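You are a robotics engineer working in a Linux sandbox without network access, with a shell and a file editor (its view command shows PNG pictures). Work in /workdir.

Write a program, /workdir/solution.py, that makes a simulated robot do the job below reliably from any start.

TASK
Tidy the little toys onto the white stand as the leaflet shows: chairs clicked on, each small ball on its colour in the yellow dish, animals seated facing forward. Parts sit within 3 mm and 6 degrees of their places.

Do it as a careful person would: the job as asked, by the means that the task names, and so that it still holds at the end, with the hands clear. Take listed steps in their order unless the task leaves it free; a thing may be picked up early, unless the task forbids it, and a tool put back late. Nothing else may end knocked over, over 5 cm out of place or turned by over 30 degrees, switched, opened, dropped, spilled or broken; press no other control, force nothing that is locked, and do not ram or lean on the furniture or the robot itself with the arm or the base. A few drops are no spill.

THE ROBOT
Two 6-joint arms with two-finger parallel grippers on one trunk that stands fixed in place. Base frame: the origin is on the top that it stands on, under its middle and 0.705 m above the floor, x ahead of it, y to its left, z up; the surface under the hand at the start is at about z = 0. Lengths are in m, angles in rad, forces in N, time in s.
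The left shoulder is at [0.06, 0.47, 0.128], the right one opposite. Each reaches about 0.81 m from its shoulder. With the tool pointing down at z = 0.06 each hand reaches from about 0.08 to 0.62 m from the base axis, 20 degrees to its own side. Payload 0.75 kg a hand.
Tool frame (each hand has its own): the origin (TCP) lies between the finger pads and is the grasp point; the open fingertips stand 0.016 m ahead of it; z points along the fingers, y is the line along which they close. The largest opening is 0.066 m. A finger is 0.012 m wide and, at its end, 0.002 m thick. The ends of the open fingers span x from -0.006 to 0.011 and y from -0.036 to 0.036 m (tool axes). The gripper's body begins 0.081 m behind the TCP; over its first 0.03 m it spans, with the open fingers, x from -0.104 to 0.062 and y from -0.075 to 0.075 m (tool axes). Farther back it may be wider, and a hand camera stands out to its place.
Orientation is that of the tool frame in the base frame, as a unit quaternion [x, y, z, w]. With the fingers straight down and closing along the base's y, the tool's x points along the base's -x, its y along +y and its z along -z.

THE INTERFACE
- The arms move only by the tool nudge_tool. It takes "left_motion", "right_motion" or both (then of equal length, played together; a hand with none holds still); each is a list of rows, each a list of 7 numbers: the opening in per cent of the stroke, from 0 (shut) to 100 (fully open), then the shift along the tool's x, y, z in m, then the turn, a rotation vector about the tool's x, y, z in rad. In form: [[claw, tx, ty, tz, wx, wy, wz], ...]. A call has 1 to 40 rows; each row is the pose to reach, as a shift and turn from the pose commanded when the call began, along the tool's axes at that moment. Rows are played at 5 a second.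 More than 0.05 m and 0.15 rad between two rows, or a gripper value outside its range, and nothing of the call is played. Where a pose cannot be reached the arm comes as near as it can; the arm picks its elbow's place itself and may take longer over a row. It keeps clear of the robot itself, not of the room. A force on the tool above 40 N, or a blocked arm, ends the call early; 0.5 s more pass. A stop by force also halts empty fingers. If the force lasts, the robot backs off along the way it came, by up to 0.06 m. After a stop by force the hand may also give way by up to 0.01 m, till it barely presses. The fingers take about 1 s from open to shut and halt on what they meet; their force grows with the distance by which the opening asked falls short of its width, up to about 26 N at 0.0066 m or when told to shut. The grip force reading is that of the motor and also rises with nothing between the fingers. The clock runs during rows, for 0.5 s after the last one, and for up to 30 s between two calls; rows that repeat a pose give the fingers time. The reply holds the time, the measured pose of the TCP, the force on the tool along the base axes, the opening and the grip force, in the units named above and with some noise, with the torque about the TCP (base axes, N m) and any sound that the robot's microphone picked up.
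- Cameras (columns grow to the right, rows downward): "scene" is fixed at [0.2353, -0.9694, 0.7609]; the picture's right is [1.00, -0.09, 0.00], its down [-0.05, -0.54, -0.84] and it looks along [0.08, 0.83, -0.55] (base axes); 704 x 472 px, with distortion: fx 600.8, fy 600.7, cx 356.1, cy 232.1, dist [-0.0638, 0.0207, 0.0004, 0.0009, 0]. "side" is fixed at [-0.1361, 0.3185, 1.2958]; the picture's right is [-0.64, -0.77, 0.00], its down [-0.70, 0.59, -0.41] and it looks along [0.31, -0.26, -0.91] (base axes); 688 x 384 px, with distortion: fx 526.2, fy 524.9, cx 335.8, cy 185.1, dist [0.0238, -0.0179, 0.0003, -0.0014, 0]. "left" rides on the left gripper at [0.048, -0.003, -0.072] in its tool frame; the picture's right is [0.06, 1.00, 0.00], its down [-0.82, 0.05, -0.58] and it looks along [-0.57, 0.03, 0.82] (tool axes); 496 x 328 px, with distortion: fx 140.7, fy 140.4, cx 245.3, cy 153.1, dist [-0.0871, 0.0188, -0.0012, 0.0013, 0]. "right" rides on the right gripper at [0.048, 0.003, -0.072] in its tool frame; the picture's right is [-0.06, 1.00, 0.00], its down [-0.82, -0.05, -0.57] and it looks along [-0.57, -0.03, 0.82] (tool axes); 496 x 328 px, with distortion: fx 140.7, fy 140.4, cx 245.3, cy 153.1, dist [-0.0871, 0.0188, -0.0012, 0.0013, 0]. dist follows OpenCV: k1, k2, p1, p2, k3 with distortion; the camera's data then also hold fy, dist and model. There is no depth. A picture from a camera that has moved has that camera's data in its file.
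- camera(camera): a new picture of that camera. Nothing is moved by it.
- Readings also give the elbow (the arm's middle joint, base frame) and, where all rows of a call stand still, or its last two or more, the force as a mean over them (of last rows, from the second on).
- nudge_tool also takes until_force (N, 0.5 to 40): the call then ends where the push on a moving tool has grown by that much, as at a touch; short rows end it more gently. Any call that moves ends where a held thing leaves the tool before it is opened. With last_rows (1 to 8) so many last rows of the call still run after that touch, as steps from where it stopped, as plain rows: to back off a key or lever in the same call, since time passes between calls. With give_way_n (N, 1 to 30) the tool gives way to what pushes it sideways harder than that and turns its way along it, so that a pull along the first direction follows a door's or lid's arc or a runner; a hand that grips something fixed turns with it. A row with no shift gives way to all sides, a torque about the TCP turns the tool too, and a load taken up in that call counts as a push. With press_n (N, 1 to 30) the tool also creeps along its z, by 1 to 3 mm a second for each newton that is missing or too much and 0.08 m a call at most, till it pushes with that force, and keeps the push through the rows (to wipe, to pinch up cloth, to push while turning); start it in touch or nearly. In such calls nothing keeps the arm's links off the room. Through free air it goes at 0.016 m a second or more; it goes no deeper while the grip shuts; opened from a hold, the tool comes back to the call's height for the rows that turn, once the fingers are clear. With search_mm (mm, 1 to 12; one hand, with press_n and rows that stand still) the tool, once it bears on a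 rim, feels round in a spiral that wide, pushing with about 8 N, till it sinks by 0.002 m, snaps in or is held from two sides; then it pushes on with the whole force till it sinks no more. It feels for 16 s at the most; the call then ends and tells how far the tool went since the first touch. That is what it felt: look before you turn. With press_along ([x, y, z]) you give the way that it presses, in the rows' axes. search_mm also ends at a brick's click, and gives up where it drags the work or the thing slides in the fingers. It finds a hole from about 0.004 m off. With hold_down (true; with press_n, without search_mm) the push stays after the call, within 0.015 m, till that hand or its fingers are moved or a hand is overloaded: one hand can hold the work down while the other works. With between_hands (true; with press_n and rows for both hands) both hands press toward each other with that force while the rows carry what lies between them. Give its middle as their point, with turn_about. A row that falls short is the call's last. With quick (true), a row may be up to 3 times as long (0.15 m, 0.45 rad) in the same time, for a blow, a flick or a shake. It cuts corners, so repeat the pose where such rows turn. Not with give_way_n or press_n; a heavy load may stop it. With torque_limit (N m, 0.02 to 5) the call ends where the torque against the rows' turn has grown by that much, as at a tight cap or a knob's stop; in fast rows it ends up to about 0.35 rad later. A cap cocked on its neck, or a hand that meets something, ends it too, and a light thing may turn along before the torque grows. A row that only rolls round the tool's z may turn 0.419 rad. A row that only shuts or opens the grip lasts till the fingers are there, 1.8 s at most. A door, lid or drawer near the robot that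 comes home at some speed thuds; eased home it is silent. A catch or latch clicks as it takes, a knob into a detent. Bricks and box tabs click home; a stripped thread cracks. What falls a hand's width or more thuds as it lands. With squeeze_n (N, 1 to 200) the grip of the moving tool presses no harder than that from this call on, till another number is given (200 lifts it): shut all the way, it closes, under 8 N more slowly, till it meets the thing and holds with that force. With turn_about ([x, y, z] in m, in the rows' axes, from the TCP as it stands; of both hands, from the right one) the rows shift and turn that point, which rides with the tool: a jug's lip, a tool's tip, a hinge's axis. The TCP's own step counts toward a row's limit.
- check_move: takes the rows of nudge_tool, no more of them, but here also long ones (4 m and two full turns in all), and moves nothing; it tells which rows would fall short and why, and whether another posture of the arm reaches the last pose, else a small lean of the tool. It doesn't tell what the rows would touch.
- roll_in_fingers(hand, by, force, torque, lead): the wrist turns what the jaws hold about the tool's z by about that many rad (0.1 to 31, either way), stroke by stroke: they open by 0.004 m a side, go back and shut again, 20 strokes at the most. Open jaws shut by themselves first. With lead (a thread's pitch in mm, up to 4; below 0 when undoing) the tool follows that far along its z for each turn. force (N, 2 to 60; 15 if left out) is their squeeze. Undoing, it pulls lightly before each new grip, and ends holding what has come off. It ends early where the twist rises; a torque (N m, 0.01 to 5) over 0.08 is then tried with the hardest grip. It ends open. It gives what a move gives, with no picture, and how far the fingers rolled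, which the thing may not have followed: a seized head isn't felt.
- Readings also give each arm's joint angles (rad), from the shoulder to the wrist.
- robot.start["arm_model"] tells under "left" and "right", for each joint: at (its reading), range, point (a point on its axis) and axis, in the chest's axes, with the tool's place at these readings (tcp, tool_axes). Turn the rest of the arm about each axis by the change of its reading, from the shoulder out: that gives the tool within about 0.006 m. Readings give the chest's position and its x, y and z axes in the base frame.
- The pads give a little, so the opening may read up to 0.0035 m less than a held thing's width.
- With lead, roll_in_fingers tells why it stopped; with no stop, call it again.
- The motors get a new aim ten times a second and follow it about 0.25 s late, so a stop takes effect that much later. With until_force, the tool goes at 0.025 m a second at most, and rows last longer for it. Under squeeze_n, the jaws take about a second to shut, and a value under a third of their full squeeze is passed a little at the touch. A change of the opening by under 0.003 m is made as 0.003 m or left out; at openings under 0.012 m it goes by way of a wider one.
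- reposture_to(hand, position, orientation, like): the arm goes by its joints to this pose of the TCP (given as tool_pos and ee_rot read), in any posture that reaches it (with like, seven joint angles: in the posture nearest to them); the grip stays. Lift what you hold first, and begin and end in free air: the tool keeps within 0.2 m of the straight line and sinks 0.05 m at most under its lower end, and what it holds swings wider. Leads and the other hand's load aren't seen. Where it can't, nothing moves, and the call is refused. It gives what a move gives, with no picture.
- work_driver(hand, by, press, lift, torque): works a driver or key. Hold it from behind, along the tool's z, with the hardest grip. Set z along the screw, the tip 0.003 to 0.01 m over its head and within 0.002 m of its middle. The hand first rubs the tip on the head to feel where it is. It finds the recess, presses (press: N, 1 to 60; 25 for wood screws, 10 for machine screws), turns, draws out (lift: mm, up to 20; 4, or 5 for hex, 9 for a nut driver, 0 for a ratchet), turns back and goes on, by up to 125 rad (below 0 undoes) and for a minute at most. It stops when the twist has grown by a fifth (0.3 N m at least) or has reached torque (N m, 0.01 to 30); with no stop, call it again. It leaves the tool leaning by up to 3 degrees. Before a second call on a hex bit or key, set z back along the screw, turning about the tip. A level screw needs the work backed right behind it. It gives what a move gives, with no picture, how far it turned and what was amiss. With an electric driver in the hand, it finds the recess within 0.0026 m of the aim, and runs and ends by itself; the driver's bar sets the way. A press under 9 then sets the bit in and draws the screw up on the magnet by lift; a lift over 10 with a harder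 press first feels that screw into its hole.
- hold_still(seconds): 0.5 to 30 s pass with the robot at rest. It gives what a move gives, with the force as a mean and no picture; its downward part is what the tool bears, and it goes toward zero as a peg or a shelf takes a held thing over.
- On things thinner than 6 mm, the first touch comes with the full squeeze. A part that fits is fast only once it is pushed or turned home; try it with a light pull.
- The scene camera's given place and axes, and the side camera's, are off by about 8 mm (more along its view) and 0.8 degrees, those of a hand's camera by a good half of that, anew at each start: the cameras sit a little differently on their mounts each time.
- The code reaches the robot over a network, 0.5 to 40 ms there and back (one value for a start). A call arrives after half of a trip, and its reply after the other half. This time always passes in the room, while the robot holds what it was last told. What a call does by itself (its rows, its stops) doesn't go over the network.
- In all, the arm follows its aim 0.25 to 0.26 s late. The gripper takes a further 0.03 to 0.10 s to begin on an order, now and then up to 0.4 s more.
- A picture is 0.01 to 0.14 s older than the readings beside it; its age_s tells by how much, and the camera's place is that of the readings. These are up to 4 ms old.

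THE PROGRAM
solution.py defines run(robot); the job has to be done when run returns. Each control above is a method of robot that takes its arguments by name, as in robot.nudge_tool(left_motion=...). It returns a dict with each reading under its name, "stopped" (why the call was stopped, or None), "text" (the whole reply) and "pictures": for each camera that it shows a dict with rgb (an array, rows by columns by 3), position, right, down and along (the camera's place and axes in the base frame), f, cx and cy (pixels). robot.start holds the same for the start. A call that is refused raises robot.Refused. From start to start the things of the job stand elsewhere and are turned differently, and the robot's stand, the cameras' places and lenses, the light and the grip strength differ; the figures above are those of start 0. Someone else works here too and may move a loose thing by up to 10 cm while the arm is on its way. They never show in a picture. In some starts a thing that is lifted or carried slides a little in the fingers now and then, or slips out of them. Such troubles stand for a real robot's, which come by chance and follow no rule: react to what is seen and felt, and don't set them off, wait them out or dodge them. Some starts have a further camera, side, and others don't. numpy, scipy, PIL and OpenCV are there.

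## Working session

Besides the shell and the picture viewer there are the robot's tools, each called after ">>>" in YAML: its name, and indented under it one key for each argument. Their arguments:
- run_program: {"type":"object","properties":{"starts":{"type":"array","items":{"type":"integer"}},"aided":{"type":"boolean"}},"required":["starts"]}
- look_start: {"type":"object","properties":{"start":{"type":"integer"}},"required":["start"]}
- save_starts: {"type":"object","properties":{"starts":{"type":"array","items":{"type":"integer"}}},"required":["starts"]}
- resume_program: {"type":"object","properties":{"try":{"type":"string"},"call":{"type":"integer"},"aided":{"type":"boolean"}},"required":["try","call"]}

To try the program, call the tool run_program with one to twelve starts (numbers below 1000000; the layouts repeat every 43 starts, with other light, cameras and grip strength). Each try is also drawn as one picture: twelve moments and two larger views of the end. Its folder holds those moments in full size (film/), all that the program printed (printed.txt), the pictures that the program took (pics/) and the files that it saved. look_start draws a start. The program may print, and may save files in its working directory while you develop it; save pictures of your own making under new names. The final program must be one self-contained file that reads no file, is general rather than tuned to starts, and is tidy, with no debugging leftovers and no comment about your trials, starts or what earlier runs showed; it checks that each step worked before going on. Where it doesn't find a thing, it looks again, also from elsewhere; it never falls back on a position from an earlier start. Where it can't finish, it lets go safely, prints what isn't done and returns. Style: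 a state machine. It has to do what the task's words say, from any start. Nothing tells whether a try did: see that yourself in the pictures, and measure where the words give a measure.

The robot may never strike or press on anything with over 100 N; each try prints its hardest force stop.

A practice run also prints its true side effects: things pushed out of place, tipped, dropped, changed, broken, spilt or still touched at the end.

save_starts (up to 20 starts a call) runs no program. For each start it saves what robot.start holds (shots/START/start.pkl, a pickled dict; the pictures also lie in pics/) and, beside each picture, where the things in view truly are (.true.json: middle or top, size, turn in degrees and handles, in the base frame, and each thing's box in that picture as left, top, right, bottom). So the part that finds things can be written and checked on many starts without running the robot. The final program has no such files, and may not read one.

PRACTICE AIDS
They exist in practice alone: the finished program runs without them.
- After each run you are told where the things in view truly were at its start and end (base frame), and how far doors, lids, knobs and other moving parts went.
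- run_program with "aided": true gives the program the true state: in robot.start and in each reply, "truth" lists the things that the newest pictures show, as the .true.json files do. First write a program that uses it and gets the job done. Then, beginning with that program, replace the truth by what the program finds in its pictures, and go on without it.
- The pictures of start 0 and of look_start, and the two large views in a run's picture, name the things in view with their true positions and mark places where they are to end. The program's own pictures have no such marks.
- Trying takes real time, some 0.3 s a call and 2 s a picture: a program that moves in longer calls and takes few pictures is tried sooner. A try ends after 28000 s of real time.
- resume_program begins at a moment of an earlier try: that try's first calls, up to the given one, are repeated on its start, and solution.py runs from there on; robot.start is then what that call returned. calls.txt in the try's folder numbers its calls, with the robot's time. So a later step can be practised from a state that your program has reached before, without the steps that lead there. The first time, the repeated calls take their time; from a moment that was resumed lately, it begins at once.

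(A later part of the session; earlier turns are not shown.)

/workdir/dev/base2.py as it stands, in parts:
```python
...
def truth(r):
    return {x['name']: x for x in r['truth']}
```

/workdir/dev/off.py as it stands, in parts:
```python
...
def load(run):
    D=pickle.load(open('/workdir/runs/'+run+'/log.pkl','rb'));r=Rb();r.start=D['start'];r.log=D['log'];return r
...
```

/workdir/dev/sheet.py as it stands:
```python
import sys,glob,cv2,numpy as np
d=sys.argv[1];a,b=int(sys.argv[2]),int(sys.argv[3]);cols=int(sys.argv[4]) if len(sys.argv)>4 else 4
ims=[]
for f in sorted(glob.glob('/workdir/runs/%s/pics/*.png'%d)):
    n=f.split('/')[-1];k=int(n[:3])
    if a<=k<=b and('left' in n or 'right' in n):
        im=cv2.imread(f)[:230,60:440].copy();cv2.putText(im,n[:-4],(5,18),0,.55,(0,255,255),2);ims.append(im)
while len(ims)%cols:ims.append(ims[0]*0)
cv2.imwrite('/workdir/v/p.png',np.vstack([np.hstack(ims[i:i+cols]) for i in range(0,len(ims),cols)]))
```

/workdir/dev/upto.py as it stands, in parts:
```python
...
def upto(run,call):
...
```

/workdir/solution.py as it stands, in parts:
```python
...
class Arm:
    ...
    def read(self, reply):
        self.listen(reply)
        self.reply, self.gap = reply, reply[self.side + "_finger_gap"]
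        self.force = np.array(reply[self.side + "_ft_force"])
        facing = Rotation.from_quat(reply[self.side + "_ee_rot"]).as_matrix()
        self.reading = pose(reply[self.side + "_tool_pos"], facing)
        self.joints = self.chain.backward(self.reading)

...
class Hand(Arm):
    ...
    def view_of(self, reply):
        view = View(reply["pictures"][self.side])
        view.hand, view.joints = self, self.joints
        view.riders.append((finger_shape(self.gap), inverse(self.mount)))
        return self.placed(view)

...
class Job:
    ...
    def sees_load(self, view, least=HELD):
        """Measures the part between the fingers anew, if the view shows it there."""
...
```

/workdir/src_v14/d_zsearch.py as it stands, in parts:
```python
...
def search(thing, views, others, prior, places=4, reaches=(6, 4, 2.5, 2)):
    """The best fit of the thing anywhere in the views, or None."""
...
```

>>> run_program:
  starts: [2020,2021,2022,2023,2024,2025,2026,2027,2028,2029,2030,2031]

```text
start 2020: the program ran to its end; ended at 663 s after 292 calls; force stops 0; side effects: none; picture: runs/035_start2020/film.png
truly, at the start (base frame, m): white toy stand middle [0.374, 0.057, 0.022], turned -115.0 degrees; little yellow dish middle [0.28, 0.375, 0.017], turned -65.0 degrees; small pink spiky ball middle [0.284, -0.126, 0.029], turned -31.0 degrees; small blue spiky ball middle [0.198, 0.075, 0.024], turned 3.0 degrees; small green spiky ball middle [0.352, -0.205, 0.029], turned 132.0 degrees; little brown bear middle [0.405, -0.203, 0.042], turned -75.0 degrees; little white rabbit middle [0.245, -0.21, 0.052], turned 150.0 degrees; little red chair middle [0.324, 0.245, 0.028], turned -78.0 degrees; little blue chair middle [0.159, 0.23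, 0.023], turned -47.0 degrees; tray of little toys middle [0.35, -0.172, 0.007], turned -90.0 degrees; green stacking ring middle [0.365, -0.315, 0.009], turned -90.0 degrees; yellow stacking ring middle [0.5, -0.325, 0.061], turned -90.0 degrees; orange stacking ring middle [0.5, -0.325, 0.043], turned -90.0 degrees; red stacking ring middle [0.5, -0.325, 0.025], turned -90.0 degrees; ring stacker middle [0.5, -0.325, 0.072], turned -90.0 degrees; blue stacking ring middle [0.285, -0.37, 0.009], turned -90.0 degrees
truly, at the end (base frame, m): white toy stand middle [0.373, 0.058, 0.022], turned -115.0 degrees; little yellow dish middle [0.339, 0.074, 0.039], turned -114.0 degrees; small pink spiky ball middle [0.335, 0.111, 0.056], turned -59.0 degrees; small blue spiky ball middle [0.309, 0.052, 0.056], turned -37.0 degrees; small green spiky ball middle [0.373, 0.058, 0.056], turned -62.0 degrees; little brown bear middle [0.447, 0.07, 0.086], turned -114.0 degrees; little white rabbit middle [0.412, -0.005, 0.097], turned -115.0 degrees; little red chair middle [0.451, 0.068, 0.05], turned -114.0 degrees; little blue chair middle [0.416, -0.008, 0.05], turned -114.0 degrees; blue stacking ring middle [0.285, -0.37, 0.009], turned -90.0 degrees; red cube block middle [0.33, -0.44, 0.016], turned -90.0 degrees; blue cylinder block middle [0.308, -0.493, 0.019], turned -73.0 degrees; tray of little chairs middle [0.28, 0.325, 0.007], turned -90.0 degrees; green stacking ring middle [0.365, -0.315, 0.009], turned -90.0 degrees; yellow triangle block middle [0.335, -0.543, 0.019], turned -56.0 degrees; shape sorter lid middle [0.463, -0.515, 0.089], turned to -0.0 degrees (shut 0.0, open 115.0)
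truly, parts that move: shape sorter lid turns from 0 (shut) to 115 (open) degrees: -0 at the start, -0 to -0 on the way, -0 at the end; left birch drawer slides from 0 (shut) to 304 (open) mm: 0 at the start, 0 to 0 on the way, 0 at the end; top grey drawer slides from 0 (shut) to 296 (open) mm: 0 at the start, 0 to 0 on the way, 0 at the end
All toys are in place.

start 2021: the program ran to its end; ended at 658 s after 295 calls; force stops 0; side effects: none; picture: runs/035_start2021/film.png
truly, at the start (base frame, m): white toy stand middle [0.303, 0.039, 0.022], turned -79.0 degrees; little yellow dish middle [0.257, 0.343, 0.017], turned -68.0 degrees; small pink spiky ball middle [0.256, -0.121, 0.029], turned 145.0 degrees; small blue spiky ball middle [0.219, -0.224, 0.029], turned -90.0 degrees; small green spiky ball middle [0.35, -0.142, 0.03], turned -90.0 degrees; little brown bear middle [0.405, -0.203, 0.042], turned -75.0 degrees; little white rabbit middle [0.42, -0.131, 0.052], turned 66.0 degrees; little red chair middle [0.294, 0.211, 0.028], turned -81.0 degrees; little blue chair middle [0.206, 0.216, 0.028], turned -113.0 degrees; tray of little toys middle [0.35, -0.172, 0.007], turned -90.0 degrees; green stacking ring middle [0.365, -0.315, 0.009], turned -90.0 degrees; yellow stacking ring middle [0.5, -0.325, 0.061], turned -90.0 degrees; tray of little chairs middle [0.255, 0.293, 0.007], turned -93.0 degrees; orange stacking ring middle [0.5, -0.325, 0.043], turned -90.0 degrees; red stacking ring middle [0.5, -0.325, 0.025], turned -90.0 degrees; blue stacking ring middle [0.285, -0.37, 0.009], turned -90.0 degrees
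truly, at the end (base frame, m): white toy stand middle [0.303, 0.039, 0.022], turned -79.0 degrees; little yellow dish middle [0.266, 0.032, 0.039], turned -79.0 degrees; small pink spiky ball middle [0.242, 0.06, 0.056], turned 50.0 degrees; small blue spiky ball middle [0.254, -0.003, 0.056], turned -69.0 degrees; small green spiky ball middle [0.303, 0.039, 0.056], turned 60.0 degrees; little brown bear middle [0.355, 0.092, 0.086], turned -79.0 degrees; little white rabbit middle [0.372, 0.01, 0.097], turned -79.0 degrees; little red chair middle [0.36, 0.094, 0.05], turned -79.0 degrees; little blue chair middle [0.376, 0.011, 0.05], turned -79.0 degrees; blue stacking ring middle [0.285, -0.37, 0.009], turned -90.0 degrees; red cube block middle [0.33, -0.44, 0.016], turned -90.0 degrees; blue cylinder block middle [0.308, -0.493, 0.019], turned -73.0 degrees; tray of little chairs middle [0.255, 0.293, 0.007], turned -93.0 degrees; green stacking ring middle [0.365, -0.315, 0.009], turned -90.0 degrees; yellow triangle block middle [0.335, -0.543, 0.019], turned -56.0 degrees; shape sorter lid middle [0.463, -0.515, 0.089], turned to -0.0 degrees (shut 0.0, open 115.0)
truly, parts that move: shape sorter lid turns from 0 (shut) to 115 (open) degrees: -0 at the start, -0 to -0 on the way, -0 at the end; left birch drawer slides from 0 (shut) to 304 (open) mm: 0 at the start, 0 to 0 on the way, 0 at the end; top grey drawer slides from 0 (shut) to 296 (open) mm: 0 at the start, 0 to 0 on the way, 0 at the end
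All toys are in place.

start 2022: the program ran to its end; ended at 667 s after 295 calls; force stops 0; side effects: none; picture: runs/035_start2022/film.png
truly, at the start (base frame, m): white toy stand middle [0.363, 0.085, 0.022], turned 86.0 degrees; little yellow dish middle [0.28, 0.375, 0.017], turned -65.0 degrees; small pink spiky ball middle [0.213, -0.179, 0.029], turned -73.0 degrees; small blue spiky ball middle [0.329, -0.016, 0.024], turned 167.0 degrees; small green spiky ball middle [0.35, -0.142, 0.03], turned -90.0 degrees; little brown bear middle [0.484, -0.21, 0.042], turned -147.0 degrees; little white rabbit middle [0.465, -0.129, 0.052], turned -4.0 degrees; little red chair middle [0.324, 0.245, 0.028], turned -78.0 degrees; little blue chair middle [0.236, 0.245, 0.028], turned -110.0 degrees; tray of little toys middle [0.35, -0.172, 0.007], turned -90.0 degrees; green stacking ring middle [0.365, -0.315, 0.009], turned -90.0 degrees; yellow stacking ring middle [0.5, -0.325, 0.061], turned -90.0 degrees; orange stacking ring middle [0.5, -0.325, 0.043], turned -90.0 degrees; red stacking ring middle [0.5, -0.325, 0.025], turned -90.0 degrees; ring stacker middle [0.5, -0.325, 0.072], turned -90.0 degrees; blue stacking ring middle [0.285, -0.37, 0.009], turned -90.0 degrees
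truly, at the end (base frame, m): white toy stand middle [0.363, 0.085, 0.022], turned 86.0 degrees; little yellow dish middle [0.401, 0.082, 0.039], turned 87.0 degrees; small pink spiky ball middle [0.418, 0.049, 0.056], turned 106.0 degrees; small blue spiky ball middle [0.422, 0.113, 0.056], turned 128.0 degrees; small green spiky ball middle [0.365, 0.084, 0.056], turned 133.0 degrees; little brown bear middle [0.299, 0.048, 0.086], turned 86.0 degrees; little white rabbit middle [0.304, 0.132, 0.097], turned 87.0 degrees; little red chair middle [0.295, 0.047, 0.05], turned 86.0 degrees; little blue chair middle [0.3, 0.131, 0.05], turned 86.0 degrees; blue stacking ring middle [0.285, -0.37, 0.009], turned -90.0 degrees; red cube block middle [0.33, -0.44, 0.016], turned -90.0 degrees; blue cylinder block middle [0.308, -0.493, 0.019], turned -73.0 degrees; tray of little chairs middle [0.28, 0.325, 0.007], turned -90.0 degrees; green stacking ring middle [0.365, -0.315, 0.009], turned -90.0 degrees; yellow triangle block middle [0.335, -0.543, 0.019], turned -56.0 degrees; shape sorter lid middle [0.463, -0.515, 0.089], turned to -0.0 degrees (shut 0.0, open 115.0)
truly, parts that move: shape sorter lid turns from 0 (shut) to 115 (open) degrees: -0 at the start, -0 to -0 on the way, -0 at the end; left birch drawer slides from 0 (shut) to 304 (open) mm: 0 at the start, 0 to 0 on the way, 0 at the end; top grey drawer slides from 0 (shut) to 296 (open) mm: 0 at the start, 0 to 0 on the way, 0 at the end
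All toys are in place.

start 2023: the program ran to its end; ended at 755 s after 306 calls; force stops 0; side effects: none; picture: runs/035_start2023/film.png
truly, at the start (base frame, m): white toy stand middle [0.283, 0.077, 0.022], turned -98.0 degrees; little yellow dish middle [0.28, 0.375, 0.017], turned -65.0 degrees; small pink spiky ball middle [0.223, -0.019, 0.024], turned 108.0 degrees; small blue spiky ball middle [0.258, -0.21, 0.029], turned -128.0 degrees; small green spiky ball middle [0.345, -0.13, 0.03], turned -90.0 degrees; little brown bear middle [0.46, -0.204, 0.042], turned 4.0 degrees; little white rabbit middle [0.46, -0.128, 0.052], turned -102.0 degrees; little red chair middle [0.324, 0.245, 0.028], turned -78.0 degrees; little blue chair middle [0.236, 0.245, 0.028], turned -110.0 degrees; tray of little toys middle [0.345, -0.16, 0.007], turned -90.0 degrees; green stacking ring middle [0.365, -0.315, 0.009], turned -90.0 degrees; tray of little chairs middle [0.28, 0.325, 0.007], turned -90.0 degrees; yellow stacking ring middle [0.5, -0.325, 0.061], turned -90.0 degrees; orange stacking ring middle [0.5, -0.325, 0.043], turned -90.0 degrees; blue stacking ring middle [0.285, -0.37, 0.009], turned -90.0 degrees; red stacking ring middle [0.5, -0.325, 0.025], turned -90.0 degrees
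truly, at the end (base frame, m): white toy stand middle [0.285, 0.073, 0.022], turned -98.0 degrees; little yellow dish middle [0.247, 0.078, 0.039], turned -98.0 degrees; small pink spiky ball middle [0.234, 0.113, 0.056], turned -40.0 degrees; small blue spiky ball middle [0.225, 0.049, 0.056], turned 113.0 degrees; small green spiky ball middle [0.284, 0.073, 0.056], turned -43.0 degrees; little brown bear middle [0.351, 0.106, 0.086], turned -98.0 degrees; little white rabbit middle [0.34, 0.023, 0.097], turned -99.0 degrees; little red chair middle [0.356, 0.105, 0.05], turned -99.0 degrees; little blue chair middle [0.344, 0.022, 0.05], turned -98.0 degrees; blue stacking ring middle [0.285, -0.37, 0.009], turned -90.0 degrees; red cube block middle [0.33, -0.44, 0.016], turned -90.0 degrees; blue cylinder block middle [0.308, -0.493, 0.019], turned -73.0 degrees; tray of little chairs middle [0.28, 0.325, 0.007], turned -90.0 degrees; green stacking ring middle [0.365, -0.315, 0.009], turned -90.0 degrees; yellow triangle block middle [0.335, -0.543, 0.019], turned -56.0 degrees; shape sorter lid middle [0.463, -0.515, 0.089], turned to -0.0 degrees (shut 0.0, open 115.0)
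truly, parts that move: shape sorter lid turns from 0 (shut) to 115 (open) degrees: -0 at the start, -0 to -0 on the way, -0 at the end; left birch drawer slides from 0 (shut) to 304 (open) mm: 0 at the start, 0 to 0 on the way, 0 at the end
All toys are in place.

start 2024: the program ran to its end; ended at 840 s after 331 calls; force stops 0; side effects: none; picture: runs/035_start2024/film.png
truly, at the start (base frame, m): white toy stand middle [0.344, 0.122, 0.022], turned 89.0 degrees; little yellow dish middle [0.267, 0.409, 0.017], turned -66.0 degrees; small pink spiky ball middle [0.241, -0.164, 0.029], turned 162.0 degrees; small blue spiky ball middle [0.463, -0.132, 0.029], turned -164.0 degrees; small green spiky ball middle [0.306, -0.087, 0.029], turned -82.0 degrees; little brown bear middle [0.197, -0.013, 0.037], turned -126.0 degrees; little white rabbit middle [0.493, 0.023, 0.047], turned -86.0 degrees; little red chair middle [0.26, 0.265, 0.028], turned 105.0 degrees; little blue chair middle [0.166, 0.176, 0.023], turned -6.0 degrees; tray of little toys middle [0.35, -0.122, 0.007], turned -90.0 degrees; green stacking ring middle [0.365, -0.265, 0.009], turned -90.0 degrees; yellow stacking ring middle [0.5, -0.275, 0.061], turned -90.0 degrees; orange stacking ring middle [0.5, -0.275, 0.043], turned -90.0 degrees; blue stacking ring middle [0.285, -0.32, 0.009], turned -90.0 degrees; red stacking ring middle [0.5, -0.275, 0.025], turned -90.0 degrees; ring stacker middle [0.5, -0.275, 0.072], turned -90.0 degrees
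truly, at the end (base frame, m): white toy stand middle [0.343, 0.125, 0.022], turned 88.0 degrees; little yellow dish middle [0.381, 0.123, 0.039], turned 88.0 degrees; small pink spiky ball middle [0.398, 0.091, 0.056], turned 173.0 degrees; small blue spiky ball middle [0.401, 0.155, 0.056], turned 156.0 degrees; small green spiky ball middle [0.344, 0.125, 0.056], turned 164.0 degrees; little brown bear middle [0.28, 0.084, 0.086], turned 87.0 degrees; little white rabbit middle [0.282, 0.169, 0.097], turned 88.0 degrees; little red chair middle [0.276, 0.085, 0.05], turned 88.0 degrees; little blue chair middle [0.279, 0.169, 0.05], turned 88.0 degrees; blue cylinder block middle [0.308, -0.443, 0.019], turned -73.0 degrees; tray of little chairs middle [0.266, 0.359, 0.007], turned -91.0 degrees; red cube block middle [0.33, -0.39, 0.016], turned -90.0 degrees; blue stacking ring middle [0.285, -0.32, 0.009], turned -90.0 degrees; yellow triangle block middle [0.335, -0.493, 0.019], turned -56.0 degrees; green hexagon block middle [0.308, -0.549, 0.019], turned -39.0 degrees; shape sorter lid middle [0.463, -0.465, 0.089], turned to -0.0 degrees (shut 0.0, open 115.0)
truly, parts that move: shape sorter lid turns from 0 (shut) to 115 (open) degrees: -0 at the start, -0 to -0 on the way, -0 at the end; top grey drawer slides from 0 (shut) to 296 (open) mm: 0 at the start, 0 to 0 on the way, 0 at the end
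All toys are in place.

start 2025: the program ran to its end; ended at 696 s after 305 calls; force stops 0; side effects: none; picture: runs/035_start2025/film.png
truly, at the start (base frame, m): white toy stand middle [0.287, 0.064, 0.022], turned -100.0 degrees; little yellow dish middle [0.289, 0.373, 0.017], turned -70.0 degrees; small pink spiky ball middle [0.402, -0.134, 0.029], turned -169.0 degrees; small blue spiky ball middle [0.206, -0.195, 0.029], turned -93.0 degrees; small green spiky ball middle [0.332, -0.127, 0.03], turned -83.0 degrees; little brown bear middle [0.415, -0.176, 0.042], turned -54.0 degrees; little white rabbit middle [0.204, -0.076, 0.047], turned -115.0 degrees; little red chair middle [0.322, 0.24, 0.028], turned -83.0 degrees; little blue chair middle [0.235, 0.248, 0.028], turned -115.0 degrees; tray of little toys middle [0.335, -0.157, 0.007], turned -83.0 degrees; tray of little chairs middle [0.285, 0.324, 0.007], turned -95.0 degrees; green stacking ring middle [0.365, -0.315, 0.009], turned -90.0 degrees; blue stacking ring middle [0.285, -0.37, 0.009], turned -90.0 degrees; teal fish ball middle [0.478, 0.384, 0.052], turned -90.0 degrees; toy corner leaflet middle [0.63, -0.016, 0.133], turned -91.0 degrees; yellow stacking ring middle [0.5, -0.325, 0.061], turned -90.0 degrees
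truly, at the end (base frame, m): white toy stand middle [0.286, 0.065, 0.022], turned -100.0 degrees; little yellow dish middle [0.248, 0.071, 0.039], turned -101.0 degrees; small pink spiky ball middle [0.236, 0.106, 0.056], turned -4.0 degrees; small blue spiky ball middle [0.224, 0.043, 0.056], turned 87.0 degrees; small green spiky ball middle [0.285, 0.064, 0.056], turned 26.0 degrees; little brown bear middle [0.354, 0.095, 0.086], turned -100.0 degrees; little white rabbit middle [0.339, 0.013, 0.097], turned -101.0 degrees; little red chair middle [0.358, 0.094, 0.05], turned -100.0 degrees; little blue chair middle [0.343, 0.012, 0.05], turned -100.0 degrees; blue stacking ring middle [0.285, -0.37, 0.009], turned -90.0 degrees; red cube block middle [0.33, -0.44, 0.016], turned -90.0 degrees; blue cylinder block middle [0.308, -0.493, 0.019], turned -73.0 degrees; tray of little chairs middle [0.285, 0.324, 0.007], turned -95.0 degrees; green stacking ring middle [0.365, -0.315, 0.009], turned -90.0 degrees; yellow triangle block middle [0.335, -0.543, 0.019], turned -56.0 degrees; shape sorter lid middle [0.463, -0.515, 0.089], turned to -0.0 degrees (shut 0.0, open 115.0)
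truly, parts that move: shape sorter lid turns from 0 (shut) to 115 (open) degrees: -0 at the start, -0 to -0 on the way, -0 at the end; left birch drawer slides from 0 (shut) to 304 (open) mm: 0 at the start, 0 to 0 on the way, 0 at the end; top grey drawer slides from 0 (shut) to 296 (open) mm: 0 at the start, 0 to 0 on the way, 0 at the end
All toys are in place.

start 2026: the program ran to its end; ended at 663 s after 291 calls; force stops 0; side effects: none; picture: runs/035_start2026/film.png
truly, at the start (base frame, m): white toy stand middle [0.325, 0.075, 0.022], turned 87.0 degrees; little yellow dish middle [0.293, 0.369, 0.017], turned -68.0 degrees; small pink spiky ball middle [0.288, -0.07, 0.024], turned 137.0 degrees; small blue spiky ball middle [0.488, 0.062, 0.024], turned 173.0 degrees; small green spiky ball middle [0.343, -0.21, 0.029], turned -29.0 degrees; little brown bear middle [0.462, -0.059, 0.037], turned -42.0 degrees; little white rabbit middle [0.449, -0.187, 0.052], turned -168.0 degrees; little red chair middle [0.33, 0.236, 0.028], turned -81.0 degrees; little blue chair middle [0.242, 0.241, 0.028], turned -113.0 degrees; tray of little toys middle [0.35, -0.172, 0.007], turned -90.0 degrees; green stacking ring middle [0.365, -0.315, 0.009], turned -90.0 degrees; yellow stacking ring middle [0.5, -0.325, 0.061], turned -90.0 degrees; tray of little chairs middle [0.291, 0.319, 0.007], turned -93.0 degrees; orange stacking ring middle [0.5, -0.325, 0.043], turned -90.0 degrees; blue stacking ring middle [0.285, -0.37, 0.009], turned -90.0 degrees; red stacking ring middle [0.5, -0.325, 0.025], turned -90.0 degrees
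truly, at the end (base frame, m): white toy stand middle [0.325, 0.075, 0.022], turned 87.0 degrees; little yellow dish middle [0.363, 0.074, 0.039], turned 87.0 degrees; small pink spiky ball middle [0.38, 0.041, 0.056], turned -15.0 degrees; small blue spiky ball middle [0.383, 0.105, 0.056], turned 70.0 degrees; small green spiky ball middle [0.326, 0.076, 0.056], turned 61.0 degrees; little brown bear middle [0.263, 0.036, 0.086], turned 88.0 degrees; little white rabbit middle [0.266, 0.121, 0.097], turned 87.0 degrees; little red chair middle [0.257, 0.037, 0.05], turned 87.0 degrees; little blue chair middle [0.261, 0.121, 0.05], turned 87.0 degrees; blue stacking ring middle [0.285, -0.37, 0.009], turned -90.0 degrees; red cube block middle [0.33, -0.44, 0.016], turned -90.0 degrees; blue cylinder block middle [0.308, -0.493, 0.019], turned -73.0 degrees; tray of little chairs middle [0.291, 0.319, 0.007], turned -93.0 degrees; green stacking ring middle [0.365, -0.315, 0.009], turned -90.0 degrees; yellow triangle block middle [0.335, -0.543, 0.019], turned -56.0 degrees; shape sorter lid middle [0.463, -0.515, 0.089], turned to -0.0 degrees (shut 0.0, open 115.0)
truly, parts that move: shape sorter lid turns from 0 (shut) to 115 (open) degrees: -0 at the start, -0 to -0 on the way, -0 at the end
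All toys are in place.

start 2027: the program ran to its end; ended at 718 s after 300 calls; force stops 0; side effects: none; picture: runs/035_start2027/film.png
truly, at the start (base frame, m): white toy stand middle [0.343, 0.033, 0.022], turned -172.0 degrees; little yellow dish middle [0.28, 0.375, 0.017], turned -65.0 degrees; small pink spiky ball middle [0.434, -0.135, 0.029], turned -92.0 degrees; small blue spiky ball middle [0.29, -0.202, 0.03], turned -90.0 degrees; small green spiky ball middle [0.35, -0.142, 0.03], turned -90.0 degrees; little brown bear middle [0.405, -0.203, 0.042], turned -75.0 degrees; little white rabbit middle [0.483, 0.074, 0.047], turned -89.0 degrees; little red chair middle [0.19, 0.138, 0.023], turned 90.0 degrees; little blue chair middle [0.236, 0.245, 0.028], turned -110.0 degrees; tray of little toys middle [0.35, -0.172, 0.007], turned -90.0 degrees; green stacking ring middle [0.365, -0.315, 0.009], turned -90.0 degrees; yellow stacking ring middle [0.5, -0.325, 0.061], turned -90.0 degrees; orange stacking ring middle [0.5, -0.325, 0.043], turned -90.0 degrees; blue stacking ring middle [0.285, -0.37, 0.009], turned -90.0 degrees; tray of little chairs middle [0.28, 0.325, 0.007], turned -90.0 degrees; red stacking ring middle [0.5, -0.325, 0.025], turned -90.0 degrees
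truly, at the end (base frame, m): white toy stand middle [0.344, 0.031, 0.022], turned -173.0 degrees; little yellow dish middle [0.339, 0.069, 0.039], turned -171.0 degrees; small pink spiky ball middle [0.368, 0.092, 0.056], turned 99.0 degrees; small blue spiky ball middle [0.304, 0.082, 0.056], turned 68.0 degrees; small green spiky ball middle [0.345, 0.032, 0.056], turned 142.0 degrees; little brown bear middle [0.394, -0.025, 0.086], turned -173.0 degrees; little white rabbit middle [0.31, -0.036, 0.097], turned -172.0 degrees; little red chair middle [0.394, -0.029, 0.05], turned -173.0 degrees; little blue chair middle [0.311, -0.04, 0.05], turned -173.0 degrees; blue stacking ring middle [0.285, -0.37, 0.009], turned -90.0 degrees; red cube block middle [0.33, -0.44, 0.016], turned -90.0 degrees; blue cylinder block middle [0.308, -0.493, 0.019], turned -73.0 degrees; tray of little chairs middle [0.28, 0.325, 0.007], turned -90.0 degrees; green stacking ring middle [0.365, -0.315, 0.009], turned -90.0 degrees; yellow triangle block middle [0.335, -0.543, 0.019], turned -56.0 degrees; shape sorter lid middle [0.463, -0.515, 0.089], turned to -0.0 degrees (shut 0.0, open 115.0)
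truly, parts that move: shape sorter lid turns from 0 (shut) to 115 (open) degrees: -0 at the start, -0 to -0 on the way, -0 at the end
All toys are in place.

start 2028: the program ran to its end; ended at 778 s after 337 calls; force stops 0; side effects: none; picture: runs/035_start2028/film.png
truly, at the start (base frame, m): white toy stand middle [0.33, 0.045, 0.022], turned -90.0 degrees; little yellow dish middle [0.291, 0.363, 0.017], turned -63.0 degrees; small pink spiky ball middle [0.228, -0.117, 0.032], turned -143.0 degrees; small blue spiky ball middle [0.22, -0.221, 0.029], turned -52.0 degrees; small green spiky ball middle [0.407, -0.149, 0.029], turned 92.0 degrees; little brown bear middle [0.451, -0.155, 0.042], turned 155.0 degrees; little white rabbit middle [0.487, -0.046, 0.047], turned 49.0 degrees; little red chair middle [0.34, 0.235, 0.028], turned -76.0 degrees; little blue chair middle [0.173, 0.161, 0.023], turned 48.0 degrees; tray of little toys middle [0.35, -0.172, 0.007], turned -90.0 degrees; green stacking ring middle [0.365, -0.315, 0.009], turned -90.0 degrees; tray of little chairs middle [0.293, 0.313, 0.007], turned -88.0 degrees; yellow stacking ring middle [0.5, -0.325, 0.061], turned -90.0 degrees; orange stacking ring middle [0.5, -0.325, 0.043], turned -90.0 degrees; blue stacking ring middle [0.285, -0.37, 0.009], turned -90.0 degrees; red stacking ring middle [0.5, -0.325, 0.025], turned -90.0 degrees
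truly, at the end (base frame, m): white toy stand middle [0.333, 0.042, 0.022], turned -91.0 degrees; little yellow dish middle [0.295, 0.043, 0.039], turned -91.0 degrees; small pink spiky ball middle [0.278, 0.075, 0.056], turned 24.0 degrees; small blue spiky ball middle [0.276, 0.011, 0.056], turned -44.0 degrees; small green spiky ball middle [0.332, 0.042, 0.056], turned -66.0 degrees; little brown bear middle [0.396, 0.083, 0.086], turned -90.0 degrees; little white rabbit middle [0.394, 0.0, 0.097], turned -91.0 degrees; little red chair middle [0.4, 0.083, 0.05], turned -90.0 degrees; little blue chair middle [0.398, -0.001, 0.05], turned -91.0 degrees; blue stacking ring middle [0.285, -0.37, 0.009], turned -90.0 degrees; red cube block middle [0.33, -0.44, 0.016], turned -90.0 degrees; blue cylinder block middle [0.308, -0.493, 0.019], turned -73.0 degrees; tray of little chairs middle [0.293, 0.313, 0.007], turned -88.0 degrees; green stacking ring middle [0.365, -0.315, 0.009], turned -90.0 degrees; yellow triangle block middle [0.335, -0.543, 0.019], turned -56.0 degrees; shape sorter lid middle [0.463, -0.515, 0.089], turned to -0.0 degrees (shut 0.0, open 115.0)
truly, parts that move: shape sorter lid turns from 0 (shut) to 115 (open) degrees: -0 at the start, -0 to -0 on the way, -0 at the end; top grey drawer slides from 0 (shut) to 296 (open) mm: 0 at the start, 0 to 0 on the way, 0 at the end
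All toys are in place.

start 2029: the program ran to its end; ended at 643 s after 281 calls; force stops 0; side effects: none; picture: runs/035_start2029/film.png
truly, at the start (base frame, m): white toy stand middle [0.378, 0.067, 0.022], turned 87.0 degrees; little yellow dish middle [0.28, 0.375, 0.017], turned -65.0 degrees; small pink spiky ball middle [0.269, -0.163, 0.029], turned -48.0 degrees; small blue spiky ball middle [0.472, -0.21, 0.029], turned 87.0 degrees; small green spiky ball middle [0.398, -0.123, 0.029], turned 132.0 degrees; little brown bear middle [0.405, -0.203, 0.042], turned -75.0 degrees; little white rabbit middle [0.21, -0.001, 0.047], turned 88.0 degrees; little red chair middle [0.193, 0.139, 0.023], turned -8.0 degrees; little blue chair middle [0.236, 0.245, 0.028], turned -110.0 degrees; tray of little toys middle [0.35, -0.172, 0.007], turned -90.0 degrees; tray of little chairs middle [0.28, 0.325, 0.007], turned -90.0 degrees; teal fish ball middle [0.478, 0.384, 0.052], turned -90.0 degrees; green stacking ring middle [0.365, -0.315, 0.009], turned -90.0 degrees; yellow stacking ring middle [0.5, -0.325, 0.061], turned -90.0 degrees; green and orange spiky ball middle [0.579, 0.369, 0.059], turned 11.0 degrees; orange stacking ring middle [0.5, -0.325, 0.043], turned -90.0 degrees
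truly, at the end (base frame, m): white toy stand middle [0.377, 0.067, 0.022], turned 86.0 degrees; little yellow dish middle [0.415, 0.064, 0.039], turned 86.0 degrees; small pink spiky ball middle [0.432, 0.031, 0.056], turned -174.0 degrees; small blue spiky ball middle [0.436, 0.095, 0.056], turned 116.0 degrees; small green spiky ball middle [0.378, 0.067, 0.056], turned -91.0 degrees; little brown bear middle [0.313, 0.028, 0.086], turned 87.0 degrees; little white rabbit middle [0.317, 0.113, 0.097], turned 86.0 degrees; little red chair middle [0.309, 0.029, 0.05], turned 86.0 degrees; little blue chair middle [0.314, 0.113, 0.05], turned 87.0 degrees; blue stacking ring middle [0.285, -0.37, 0.009], turned -90.0 degrees; red cube block middle [0.33, -0.44, 0.016], turned -90.0 degrees; blue cylinder block middle [0.308, -0.493, 0.019], turned -73.0 degrees; tray of little chairs middle [0.28, 0.325, 0.007], turned -90.0 degrees; green stacking ring middle [0.365, -0.315, 0.009], turned -90.0 degrees; yellow triangle block middle [0.335, -0.543, 0.019], turned -56.0 degrees; shape sorter lid middle [0.463, -0.515, 0.089], turned to -0.0 degrees (shut 0.0, open 115.0)
truly, parts that move: shape sorter lid turns from 0 (shut) to 115 (open) degrees: -0 at the start, -0 to -0 on the way, -0 at the end; left birch drawer slides from 0 (shut) to 304 (open) mm: 0 at the start, 0 to 0 on the way, 0 at the end; top grey drawer slides from 0 (shut) to 296 (open) mm: 0 at the start, 0 to 0 on the way, 0 at the end
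All toys are in place.

start 2030: the program ran to its end; ended at 712 s after 289 calls; force stops 0; side effects: none; picture: runs/035_start2030/film.png
truly, at the start (base frame, m): white toy stand middle [0.281, 0.036, 0.022], turned -82.0 degrees; little yellow dish middle [0.271, 0.336, 0.017], turned -62.0 degrees; small pink spiky ball middle [0.439, -0.165, 0.029], turned -117.0 degrees; small blue spiky ball middle [0.273, -0.141, 0.029], turned 103.0 degrees; small green spiky ball middle [0.36, -0.195, 0.029], turned 177.0 degrees; little brown bear middle [0.41, -0.13, 0.042], turned -87.0 degrees; little white rabbit middle [0.471, 0.088, 0.047], turned 145.0 degrees; little red chair middle [0.322, 0.202, 0.028], turned 172.0 degrees; little blue chair middle [0.227, 0.185, 0.028], turned 37.0 degrees; tray of little toys middle [0.341, -0.165, 0.007], turned -91.0 degrees; tray of little chairs middle [0.274, 0.285, 0.007], turned -87.0 degrees; green stacking ring middle [0.365, -0.315, 0.009], turned -90.0 degrees; yellow stacking ring middle [0.5, -0.325, 0.061], turned -90.0 degrees; orange stacking ring middle [0.5, -0.325, 0.043], turned -90.0 degrees; red stacking ring middle [0.5, -0.325, 0.025], turned -90.0 degrees; teal fish ball middle [0.478, 0.384, 0.052], turned -90.0 degrees
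truly, at the end (base frame, m): white toy stand middle [0.281, 0.035, 0.022], turned -82.0 degrees; little yellow dish middle [0.244, 0.029, 0.039], turned -82.0 degrees; small pink spiky ball middle [0.221, 0.058, 0.056], turned -90.0 degrees; small blue spiky ball middle [0.23, -0.005, 0.056], turned 131.0 degrees; small green spiky ball middle [0.28, 0.035, 0.056], turned -95.0 degrees; little brown bear middle [0.337, 0.084, 0.086], turned -82.0 degrees; little white rabbit middle [0.348, 0.002, 0.097], turned -82.0 degrees; little red chair middle [0.341, 0.086, 0.05], turned -82.0 degrees; little blue chair middle [0.353, 0.002, 0.05], turned -80.0 degrees; blue stacking ring middle [0.285, -0.37, 0.009], turned -90.0 degrees; red cube block middle [0.33, -0.44, 0.016], turned -90.0 degrees; blue cylinder block middle [0.308, -0.493, 0.019], turned -73.0 degrees; tray of little chairs middle [0.274, 0.285, 0.007], turned -87.0 degrees; green stacking ring middle [0.365, -0.315, 0.009], turned -90.0 degrees; yellow triangle block middle [0.335, -0.543, 0.019], turned -56.0 degrees; shape sorter lid middle [0.463, -0.515, 0.089], turned to -0.0 degrees (shut 0.0, open 115.0)
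truly, parts that move: shape sorter lid turns from 0 (shut) to 115 (open) degrees: -0 at the start, -0 to -0 on the way, -0 at the end; top grey drawer slides from 0 (shut) to 296 (open) mm: 0 at the start, 0 to 0 on the way, 0 at the end
All toys are in place.

start 2031: the program ran to its end; ended at 667 s after 278 calls; force stops 0; side effects: none; picture: runs/035_start2031/film.png
truly, at the start (base frame, m): white toy stand middle [0.312, 0.057, 0.022], turned -90.0 degrees; little yellow dish middle [0.246, 0.347, 0.017], turned -96.0 degrees; small pink spiky ball middle [0.246, -0.186, 0.029], turned 73.0 degrees; small blue spiky ball middle [0.29, -0.202, 0.03], turned -90.0 degrees; small green spiky ball middle [0.372, -0.175, 0.029], turned -6.0 degrees; little brown bear middle [0.289, -0.137, 0.042], turned 179.0 degrees; little white rabbit middle [0.479, 0.008, 0.047], turned -74.0 degrees; little red chair middle [0.329, 0.227, 0.028], turned -72.0 degrees; little blue chair middle [0.249, 0.2, 0.028], turned -2.0 degrees; tray of little chairs middle [0.277, 0.302, 0.007], turned -84.0 degrees; tray of little toys middle [0.35, -0.172, 0.007], turned -90.0 degrees; teal fish ball middle [0.478, 0.384, 0.052], turned -90.0 degrees; green stacking ring middle [0.365, -0.315, 0.009], turned -90.0 degrees; blue stacking ring middle [0.285, -0.37, 0.009], turned -90.0 degrees; green and orange spiky ball middle [0.579, 0.369, 0.059], turned 11.0 degrees; yellow stacking ring middle [0.5, -0.325, 0.061], turned -90.0 degrees
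truly, at the end (base frame, m): white toy stand middle [0.312, 0.057, 0.022], turned -91.0 degrees; little yellow dish middle [0.274, 0.057, 0.039], turned -90.0 degrees; small pink spiky ball middle [0.256, 0.089, 0.056], turned -66.0 degrees; small blue spiky ball middle [0.256, 0.025, 0.056], turned 21.0 degrees; small green spiky ball middle [0.311, 0.057, 0.056], turned 152.0 degrees; little brown bear middle [0.374, 0.097, 0.086], turned -91.0 degrees; little white rabbit middle [0.374, 0.014, 0.097], turned -90.0 degrees; little red chair middle [0.379, 0.098, 0.05], turned -90.0 degrees; little blue chair middle [0.378, 0.014, 0.05], turned -90.0 degrees; blue stacking ring middle [0.285, -0.37, 0.009], turned -90.0 degrees; red cube block middle [0.33, -0.44, 0.016], turned -90.0 degrees; blue cylinder block middle [0.308, -0.493, 0.019], turned -73.0 degrees; tray of little chairs middle [0.277, 0.302, 0.007], turned -84.0 degrees; green stacking ring middle [0.365, -0.315, 0.009], turned -90.0 degrees; yellow triangle block middle [0.335, -0.543, 0.019], turned -56.0 degrees; shape sorter lid middle [0.463, -0.515, 0.089], turned to -0.0 degrees (shut 0.0, open 115.0)
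truly, parts that move: shape sorter lid turns from 0 (shut) to 115 (open) degrees: -0 at the start, -0 to -0 on the way, -0 at the end; left birch drawer slides from 0 (shut) to 304 (open) mm: 0 at the start, 0 to 0 on the way, 0 at the end
All toys are in place.
```

```bash
cd /workdir && cat > dev/end035.txt <<'EOF'
2020|373 58 -115|339 74 -114|335 111|309 52|373 58|447 70 -114|412 -5 -115|451 68 -114|416 -8 -114
2021|303 39 -79|266 32 -79|242 60|254 -3|303 39|355 92 -79|372 10 -79|360 94 -79|376 11 -79
2022|363 85 86|401 82 87|418 49|422 113|365 84|299 48 86|304 132 87|295 47 86|300 131 86
2023|285 73 -98|247 78 -98|234 113|225 49|284 73|351 106 -98|340 23 -99|356 105 -99|344 22 -98
2024|343 125 88|381 123 88|398 91|401 155|344 125|280 84 87|282 169 88|276 85 88|279 169 88
2025|286 65 -100|248 71 -101|236 106|224 43|285 64|354 95 -100|339 13 -101|358 94 -100|343 12 -100
2026|325 75 87|363 74 87|380 41|383 105|326 76|263 36 88|266 121 87|257 37 87|261 121 87
2027|344 31 -173|339 69 -171|368 92|304 82|345 32|394 -25 -173|310 -36 -172|394 -29 -173|311 -40 -173
2028|333 42 -91|295 43 -91|278 75|276 11|332 42|396 83 -90|394 0 -91|400 83 -90|398 -1 -91
2029|377 67 86|415 64 86|432 31|436 95|378 67|313 28 87|317 113 86|309 29 86|314 113 87
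2030|281 35 -82|244 29 -82|221 58|230 -5|280 35|337 84 -82|348 2 -82|341 86 -82|353 2 -80
2031|312 57 -91|274 57 -90|256 89|256 25|311 57|374 97 -91|374 14 -90|379 98 -90|378 14 -90
EOF
python dev/judge.py dev/end035.txt | sed 's/ dish.*|/ |/'; for d in runs/035_*; do echo -n "$(basename $d):$(grep -c reposture $d/calls.txt) "; done; echo; cmp solution.py runs/035_start2020/solution.py && echo same
cat > /tmp/chk.py <<'EOF'
import sys,re,textwrap,numpy as np;sys.path.insert(0,'/workdir/dev')
from upto import upto
src=open('/workdir/solution.py').read()
new=textwrap.dedent(re.search(r'    def sees_load.*?return seen\n',src,re.S).group(0))
for run,call in(('032_start1074',108),('030_start1031',71)):
    G,j=upto(run,call);D=__import__('pickle').load(open('/workdir/runs/%s/log.pkl'%run,'rb'))
    r=D['log'][call][2];exec(new,G);j.part.pivots=np.radians([0,-20,20])
    ok=G['sees_load'](j,j.hand.view_of(r))
    print(run,D['log'][call][0],j.part.name,ok,'tilt %.0f'%np.degrees(G['tilt_of'](j.part.frame)),'true',j.robot.truth[G['_N'][j.part.name]]['tilt'])
EOF
python /tmp/chk.py
```

```text
2020 | worst 1.4 mm (unrefined 1.4), 1 deg
2021 | worst 1.2 mm (unrefined 1.2), 0 deg
2022 | worst 1.3 mm (unrefined 1.4), 1 deg
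2023 | worst 1.4 mm (unrefined 1.5), 1 deg
2024 | worst 1.1 mm (unrefined 1.4), 1 deg
2025 | worst 0.9 mm (unrefined 1.2), 1 deg
2026 | worst 2.4 mm (unrefined 2.4), 1 deg
2027 | worst 1.5 mm (unrefined 1.8), 2 deg
2028 | worst 1.1 mm (unrefined 1.2), 1 deg
2029 | worst 1.2 mm (unrefined 1.8), 1 deg
2030 | worst 1.1 mm (unrefined 1.3), 2 deg
2031 | worst 1.4 mm (unrefined 1.4), 1 deg
035_start2020:0 035_start2021:0 035_start2022:0 035_start2023:0 035_start2024:0 035_start2025:0 035_start2026:0 035_start2027:0 035_start2028:1 035_start2029:0 035_start2030:0 035_start2031:0 
same
032_start1074 camera red chair True tilt 17 true 18
030_start1031 camera blue chair True tilt 16 true 17
```

View /workdir/runs/035_start2028/film.png

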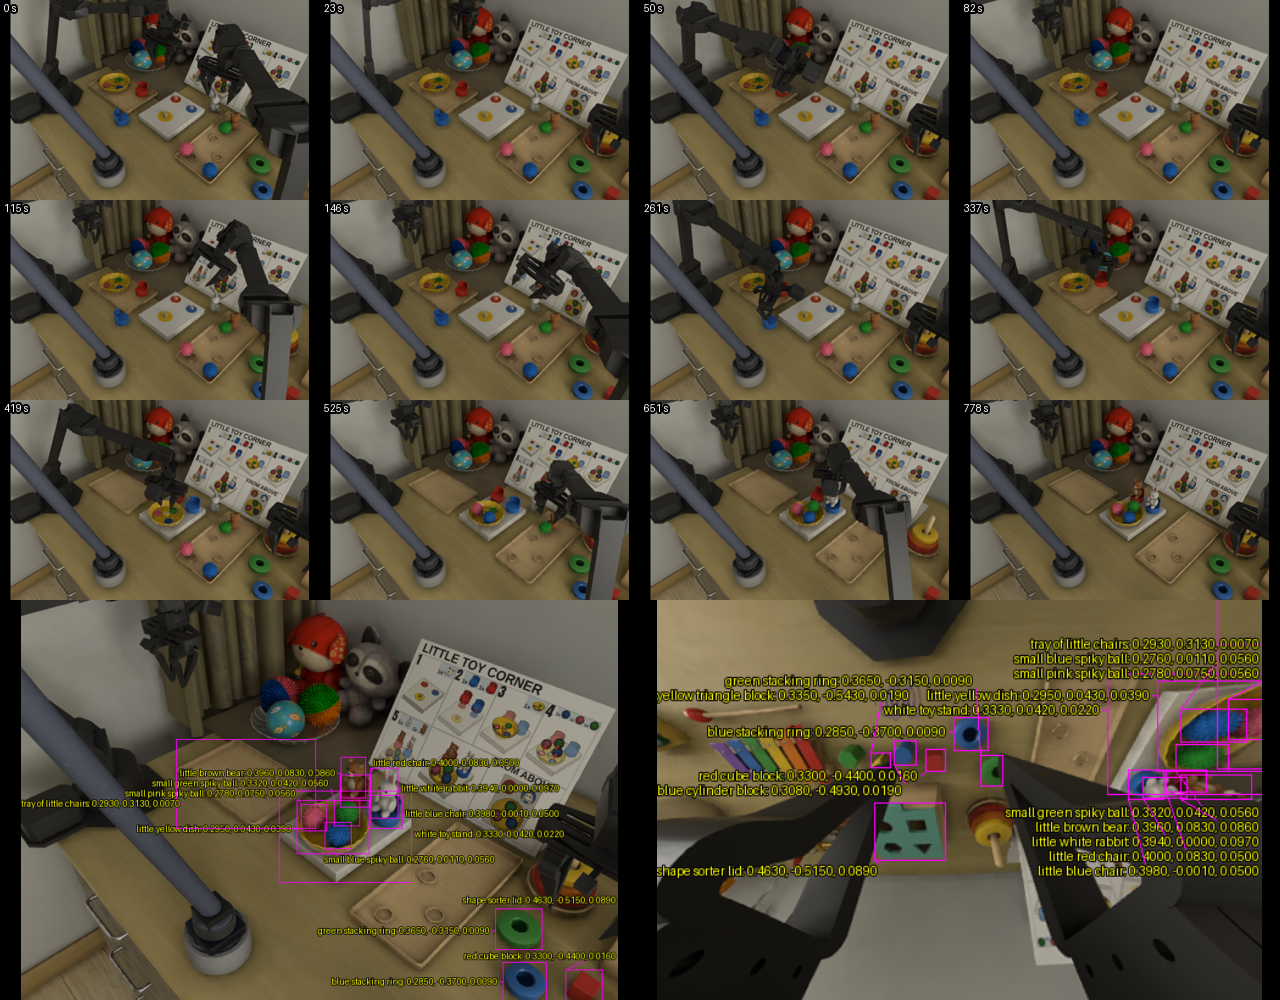

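```bash
cd /workdir && grep -B4 -A3 reposture runs/035_start2028/calls.txt; cat dev/end02[789].txt dev/end031.txt dev/end035.txt > /tmp/all.txt; python dev/judge.py /tmp/all.txt v | grep "'bear'" | python -c "
import sys,numpy as np
R=[eval(l) for l in sys.stdin]
for n in('bear','rabbit'):
    a=np.array([r[n] for r in R]);print(n,len(a),'mean',a.mean(0).round(2),'sd',a.std(0).round(2),'largest',np.sort(np.hypot(*a.T))[-5:].round(1))
"; N=$(grep reposture runs/035_start2028/calls.txt | cut -d' ' -f1); echo $N; ls runs/035_start2028/pics | grep png | sed 's/.png//' | tr '\n' ' '
```

```text
59 209.0 s nudge_tool
60 209.0 s camera
61 212.5 s nudge_tool
62 214.4 s nudge_tool
63 215.2 s reposture_to
64 217.7 s nudge_tool
65 219.9 s nudge_tool
66 220.0 s camera
bear 58 mean [-0.07 -0.44] sd [0.67 0.71] largest [1.7 2.1 2.2 2.4 2.5]
rabbit 58 mean [ 0.04 -0.35] sd [0.63 0.6 ] largest [1.4 1.6 1.6 1.6 1.6]
63
000_left 000_right 000_scene 000_side 004_left 007_left 009_left 012_left 014_left 017_left 020_left 025_left 030_left 034_left 037_left 041_right 044_right 046_right 049_right 053_right 058_right 063_right 067_right 071_left 073_left 076_left 082_left 089_left 093_left 095_left 098_left 100_left 102_left 107_left 110_left 113_left 118_left 126_left 131_left 133_left 135_left 137_left 144_left 146_left 149_left 155_left 159_left 161_left 163_left 165_left 170_left 172_left 179_left 184_left 195_left 199_right 201_right 203_right 207_right 209_right 212_right 215_right 224_right 226_right 228_right 230_right 234_right 238_right 244_right 249_right 254_right 257_right 259_right 261_right 265_right 268_right 275_right 277_right 282_right 284_right 286_right 288_right 294_right 296_right 302_right 306_right 308_right 310_right 313_right 316_right 323_right 328_right 335_right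 339_right 341_right 343_right 346_right 349_right 353_right 358_right 365_right 370_right 373_left 376_left 379_left 
```

```bash
cd /workdir && sed -n 50,82p runs/035_start2028/calls.txt | tr '\n' ';'; python dev/sheet.py 035_start2028 70 131 5
```

```text
50 194.4 s camera;51 196.3 s nudge_tool;52 196.4 s camera;53 198.8 s nudge_tool;54 198.8 s camera;55 200.5 s nudge_tool;56 201.8 s nudge_tool;57 203.1 s nudge_tool;58 205.1 s nudge_tool;59 209.0 s nudge_tool;60 209.0 s camera;61 212.5 s nudge_tool;62 214.4 s nudge_tool;63 215.2 s reposture_to;64 217.7 s nudge_tool;65 219.9 s nudge_tool;66 220.0 s camera;67 227.5 s nudge_tool;68 231.6 s nudge_tool;69 231.6 s camera;70 237.9 s nudge_tool;71 237.9 s camera;72 260.9 s nudge_tool;73 260.9 s camera;74 262.9 s nudge_tool;75 262.9 s camera;76 265.4 s nudge_tool;77 265.4 s camera;78 267.1 s nudge_tool;79 268.4 s nudge_tool;80 270.4 s nudge_tool;81 274.3 s nudge_tool;82 274.3 s camera;
```

View /workdir/v/p.png

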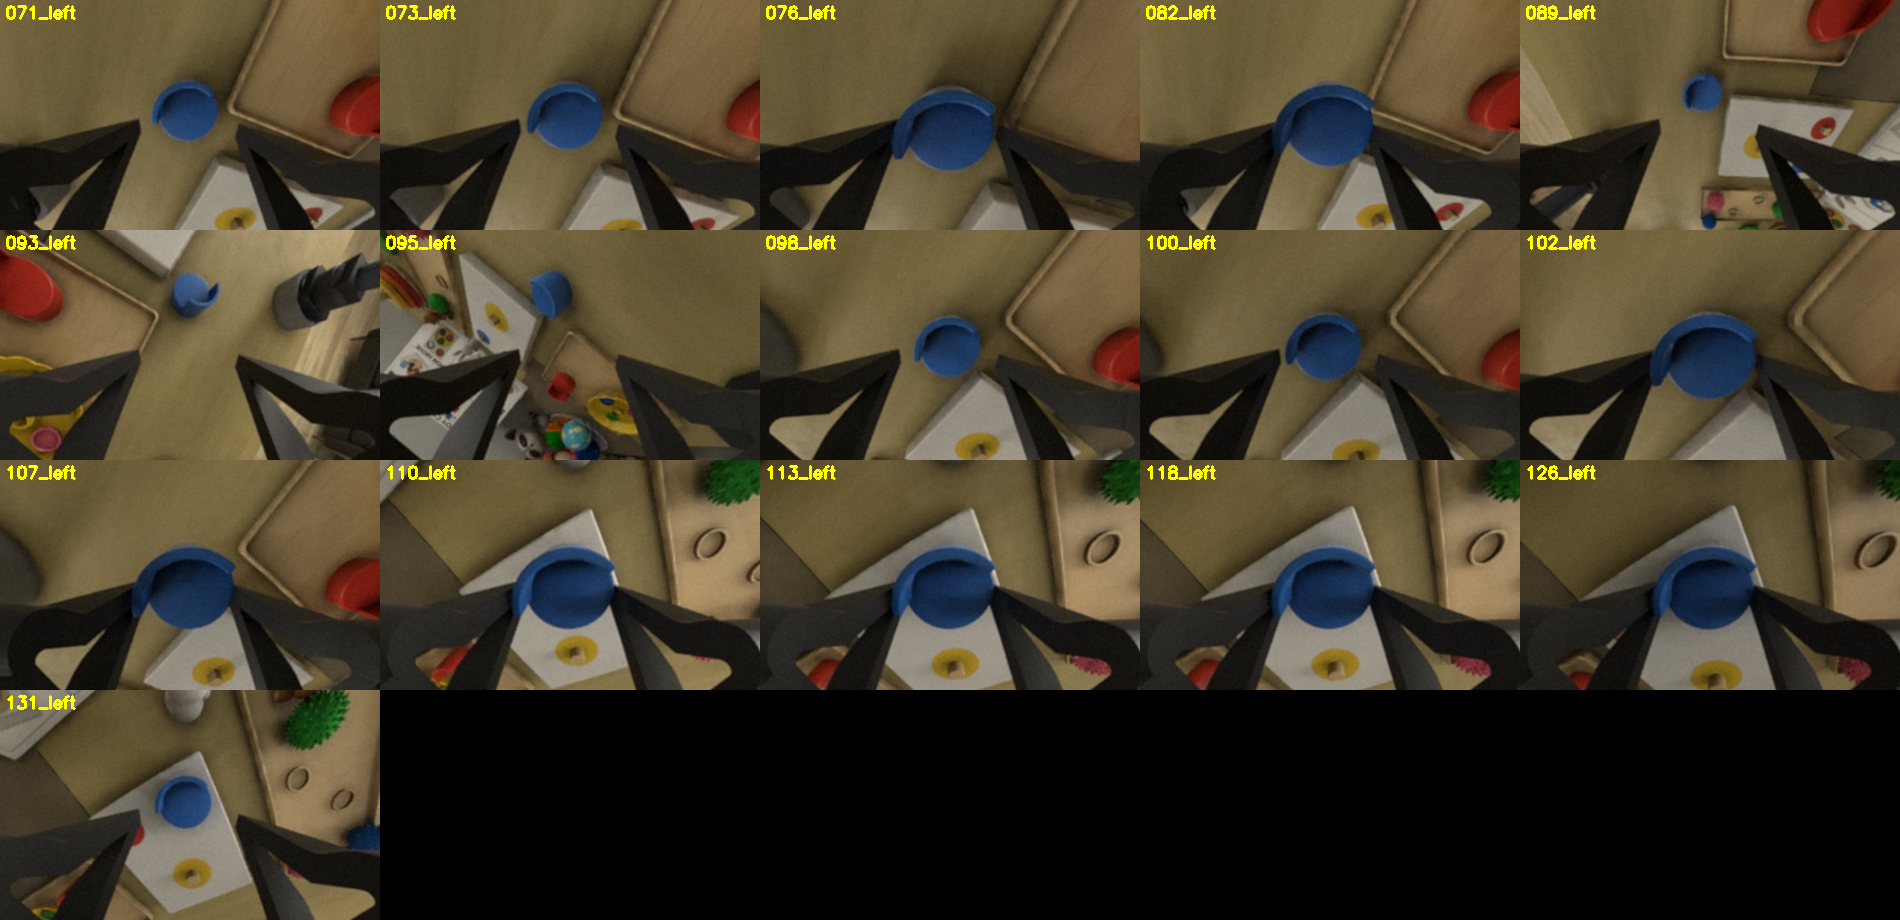

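```bash
cd /workdir && cmp solution.py runs/035_start2031/solution.py && echo "identical to the tried program"; grep -nE "^import|^from|print\(|open\(|_note|truth" solution.py; tail -4 solution.py
```

```text
identical to the tried program
7:import contextlib
8:import copy
10:import cv2
11:import numpy as np
12:from scipy.optimize import least_squares
13:from scipy.spatial import ConvexHull
14:from scipy.spatial.transform import Rotation
1293:        print("Not in place: " + ", ".join(missing) if missing else "All toys are in place.")


def run(robot):
    Job(robot).run()
```

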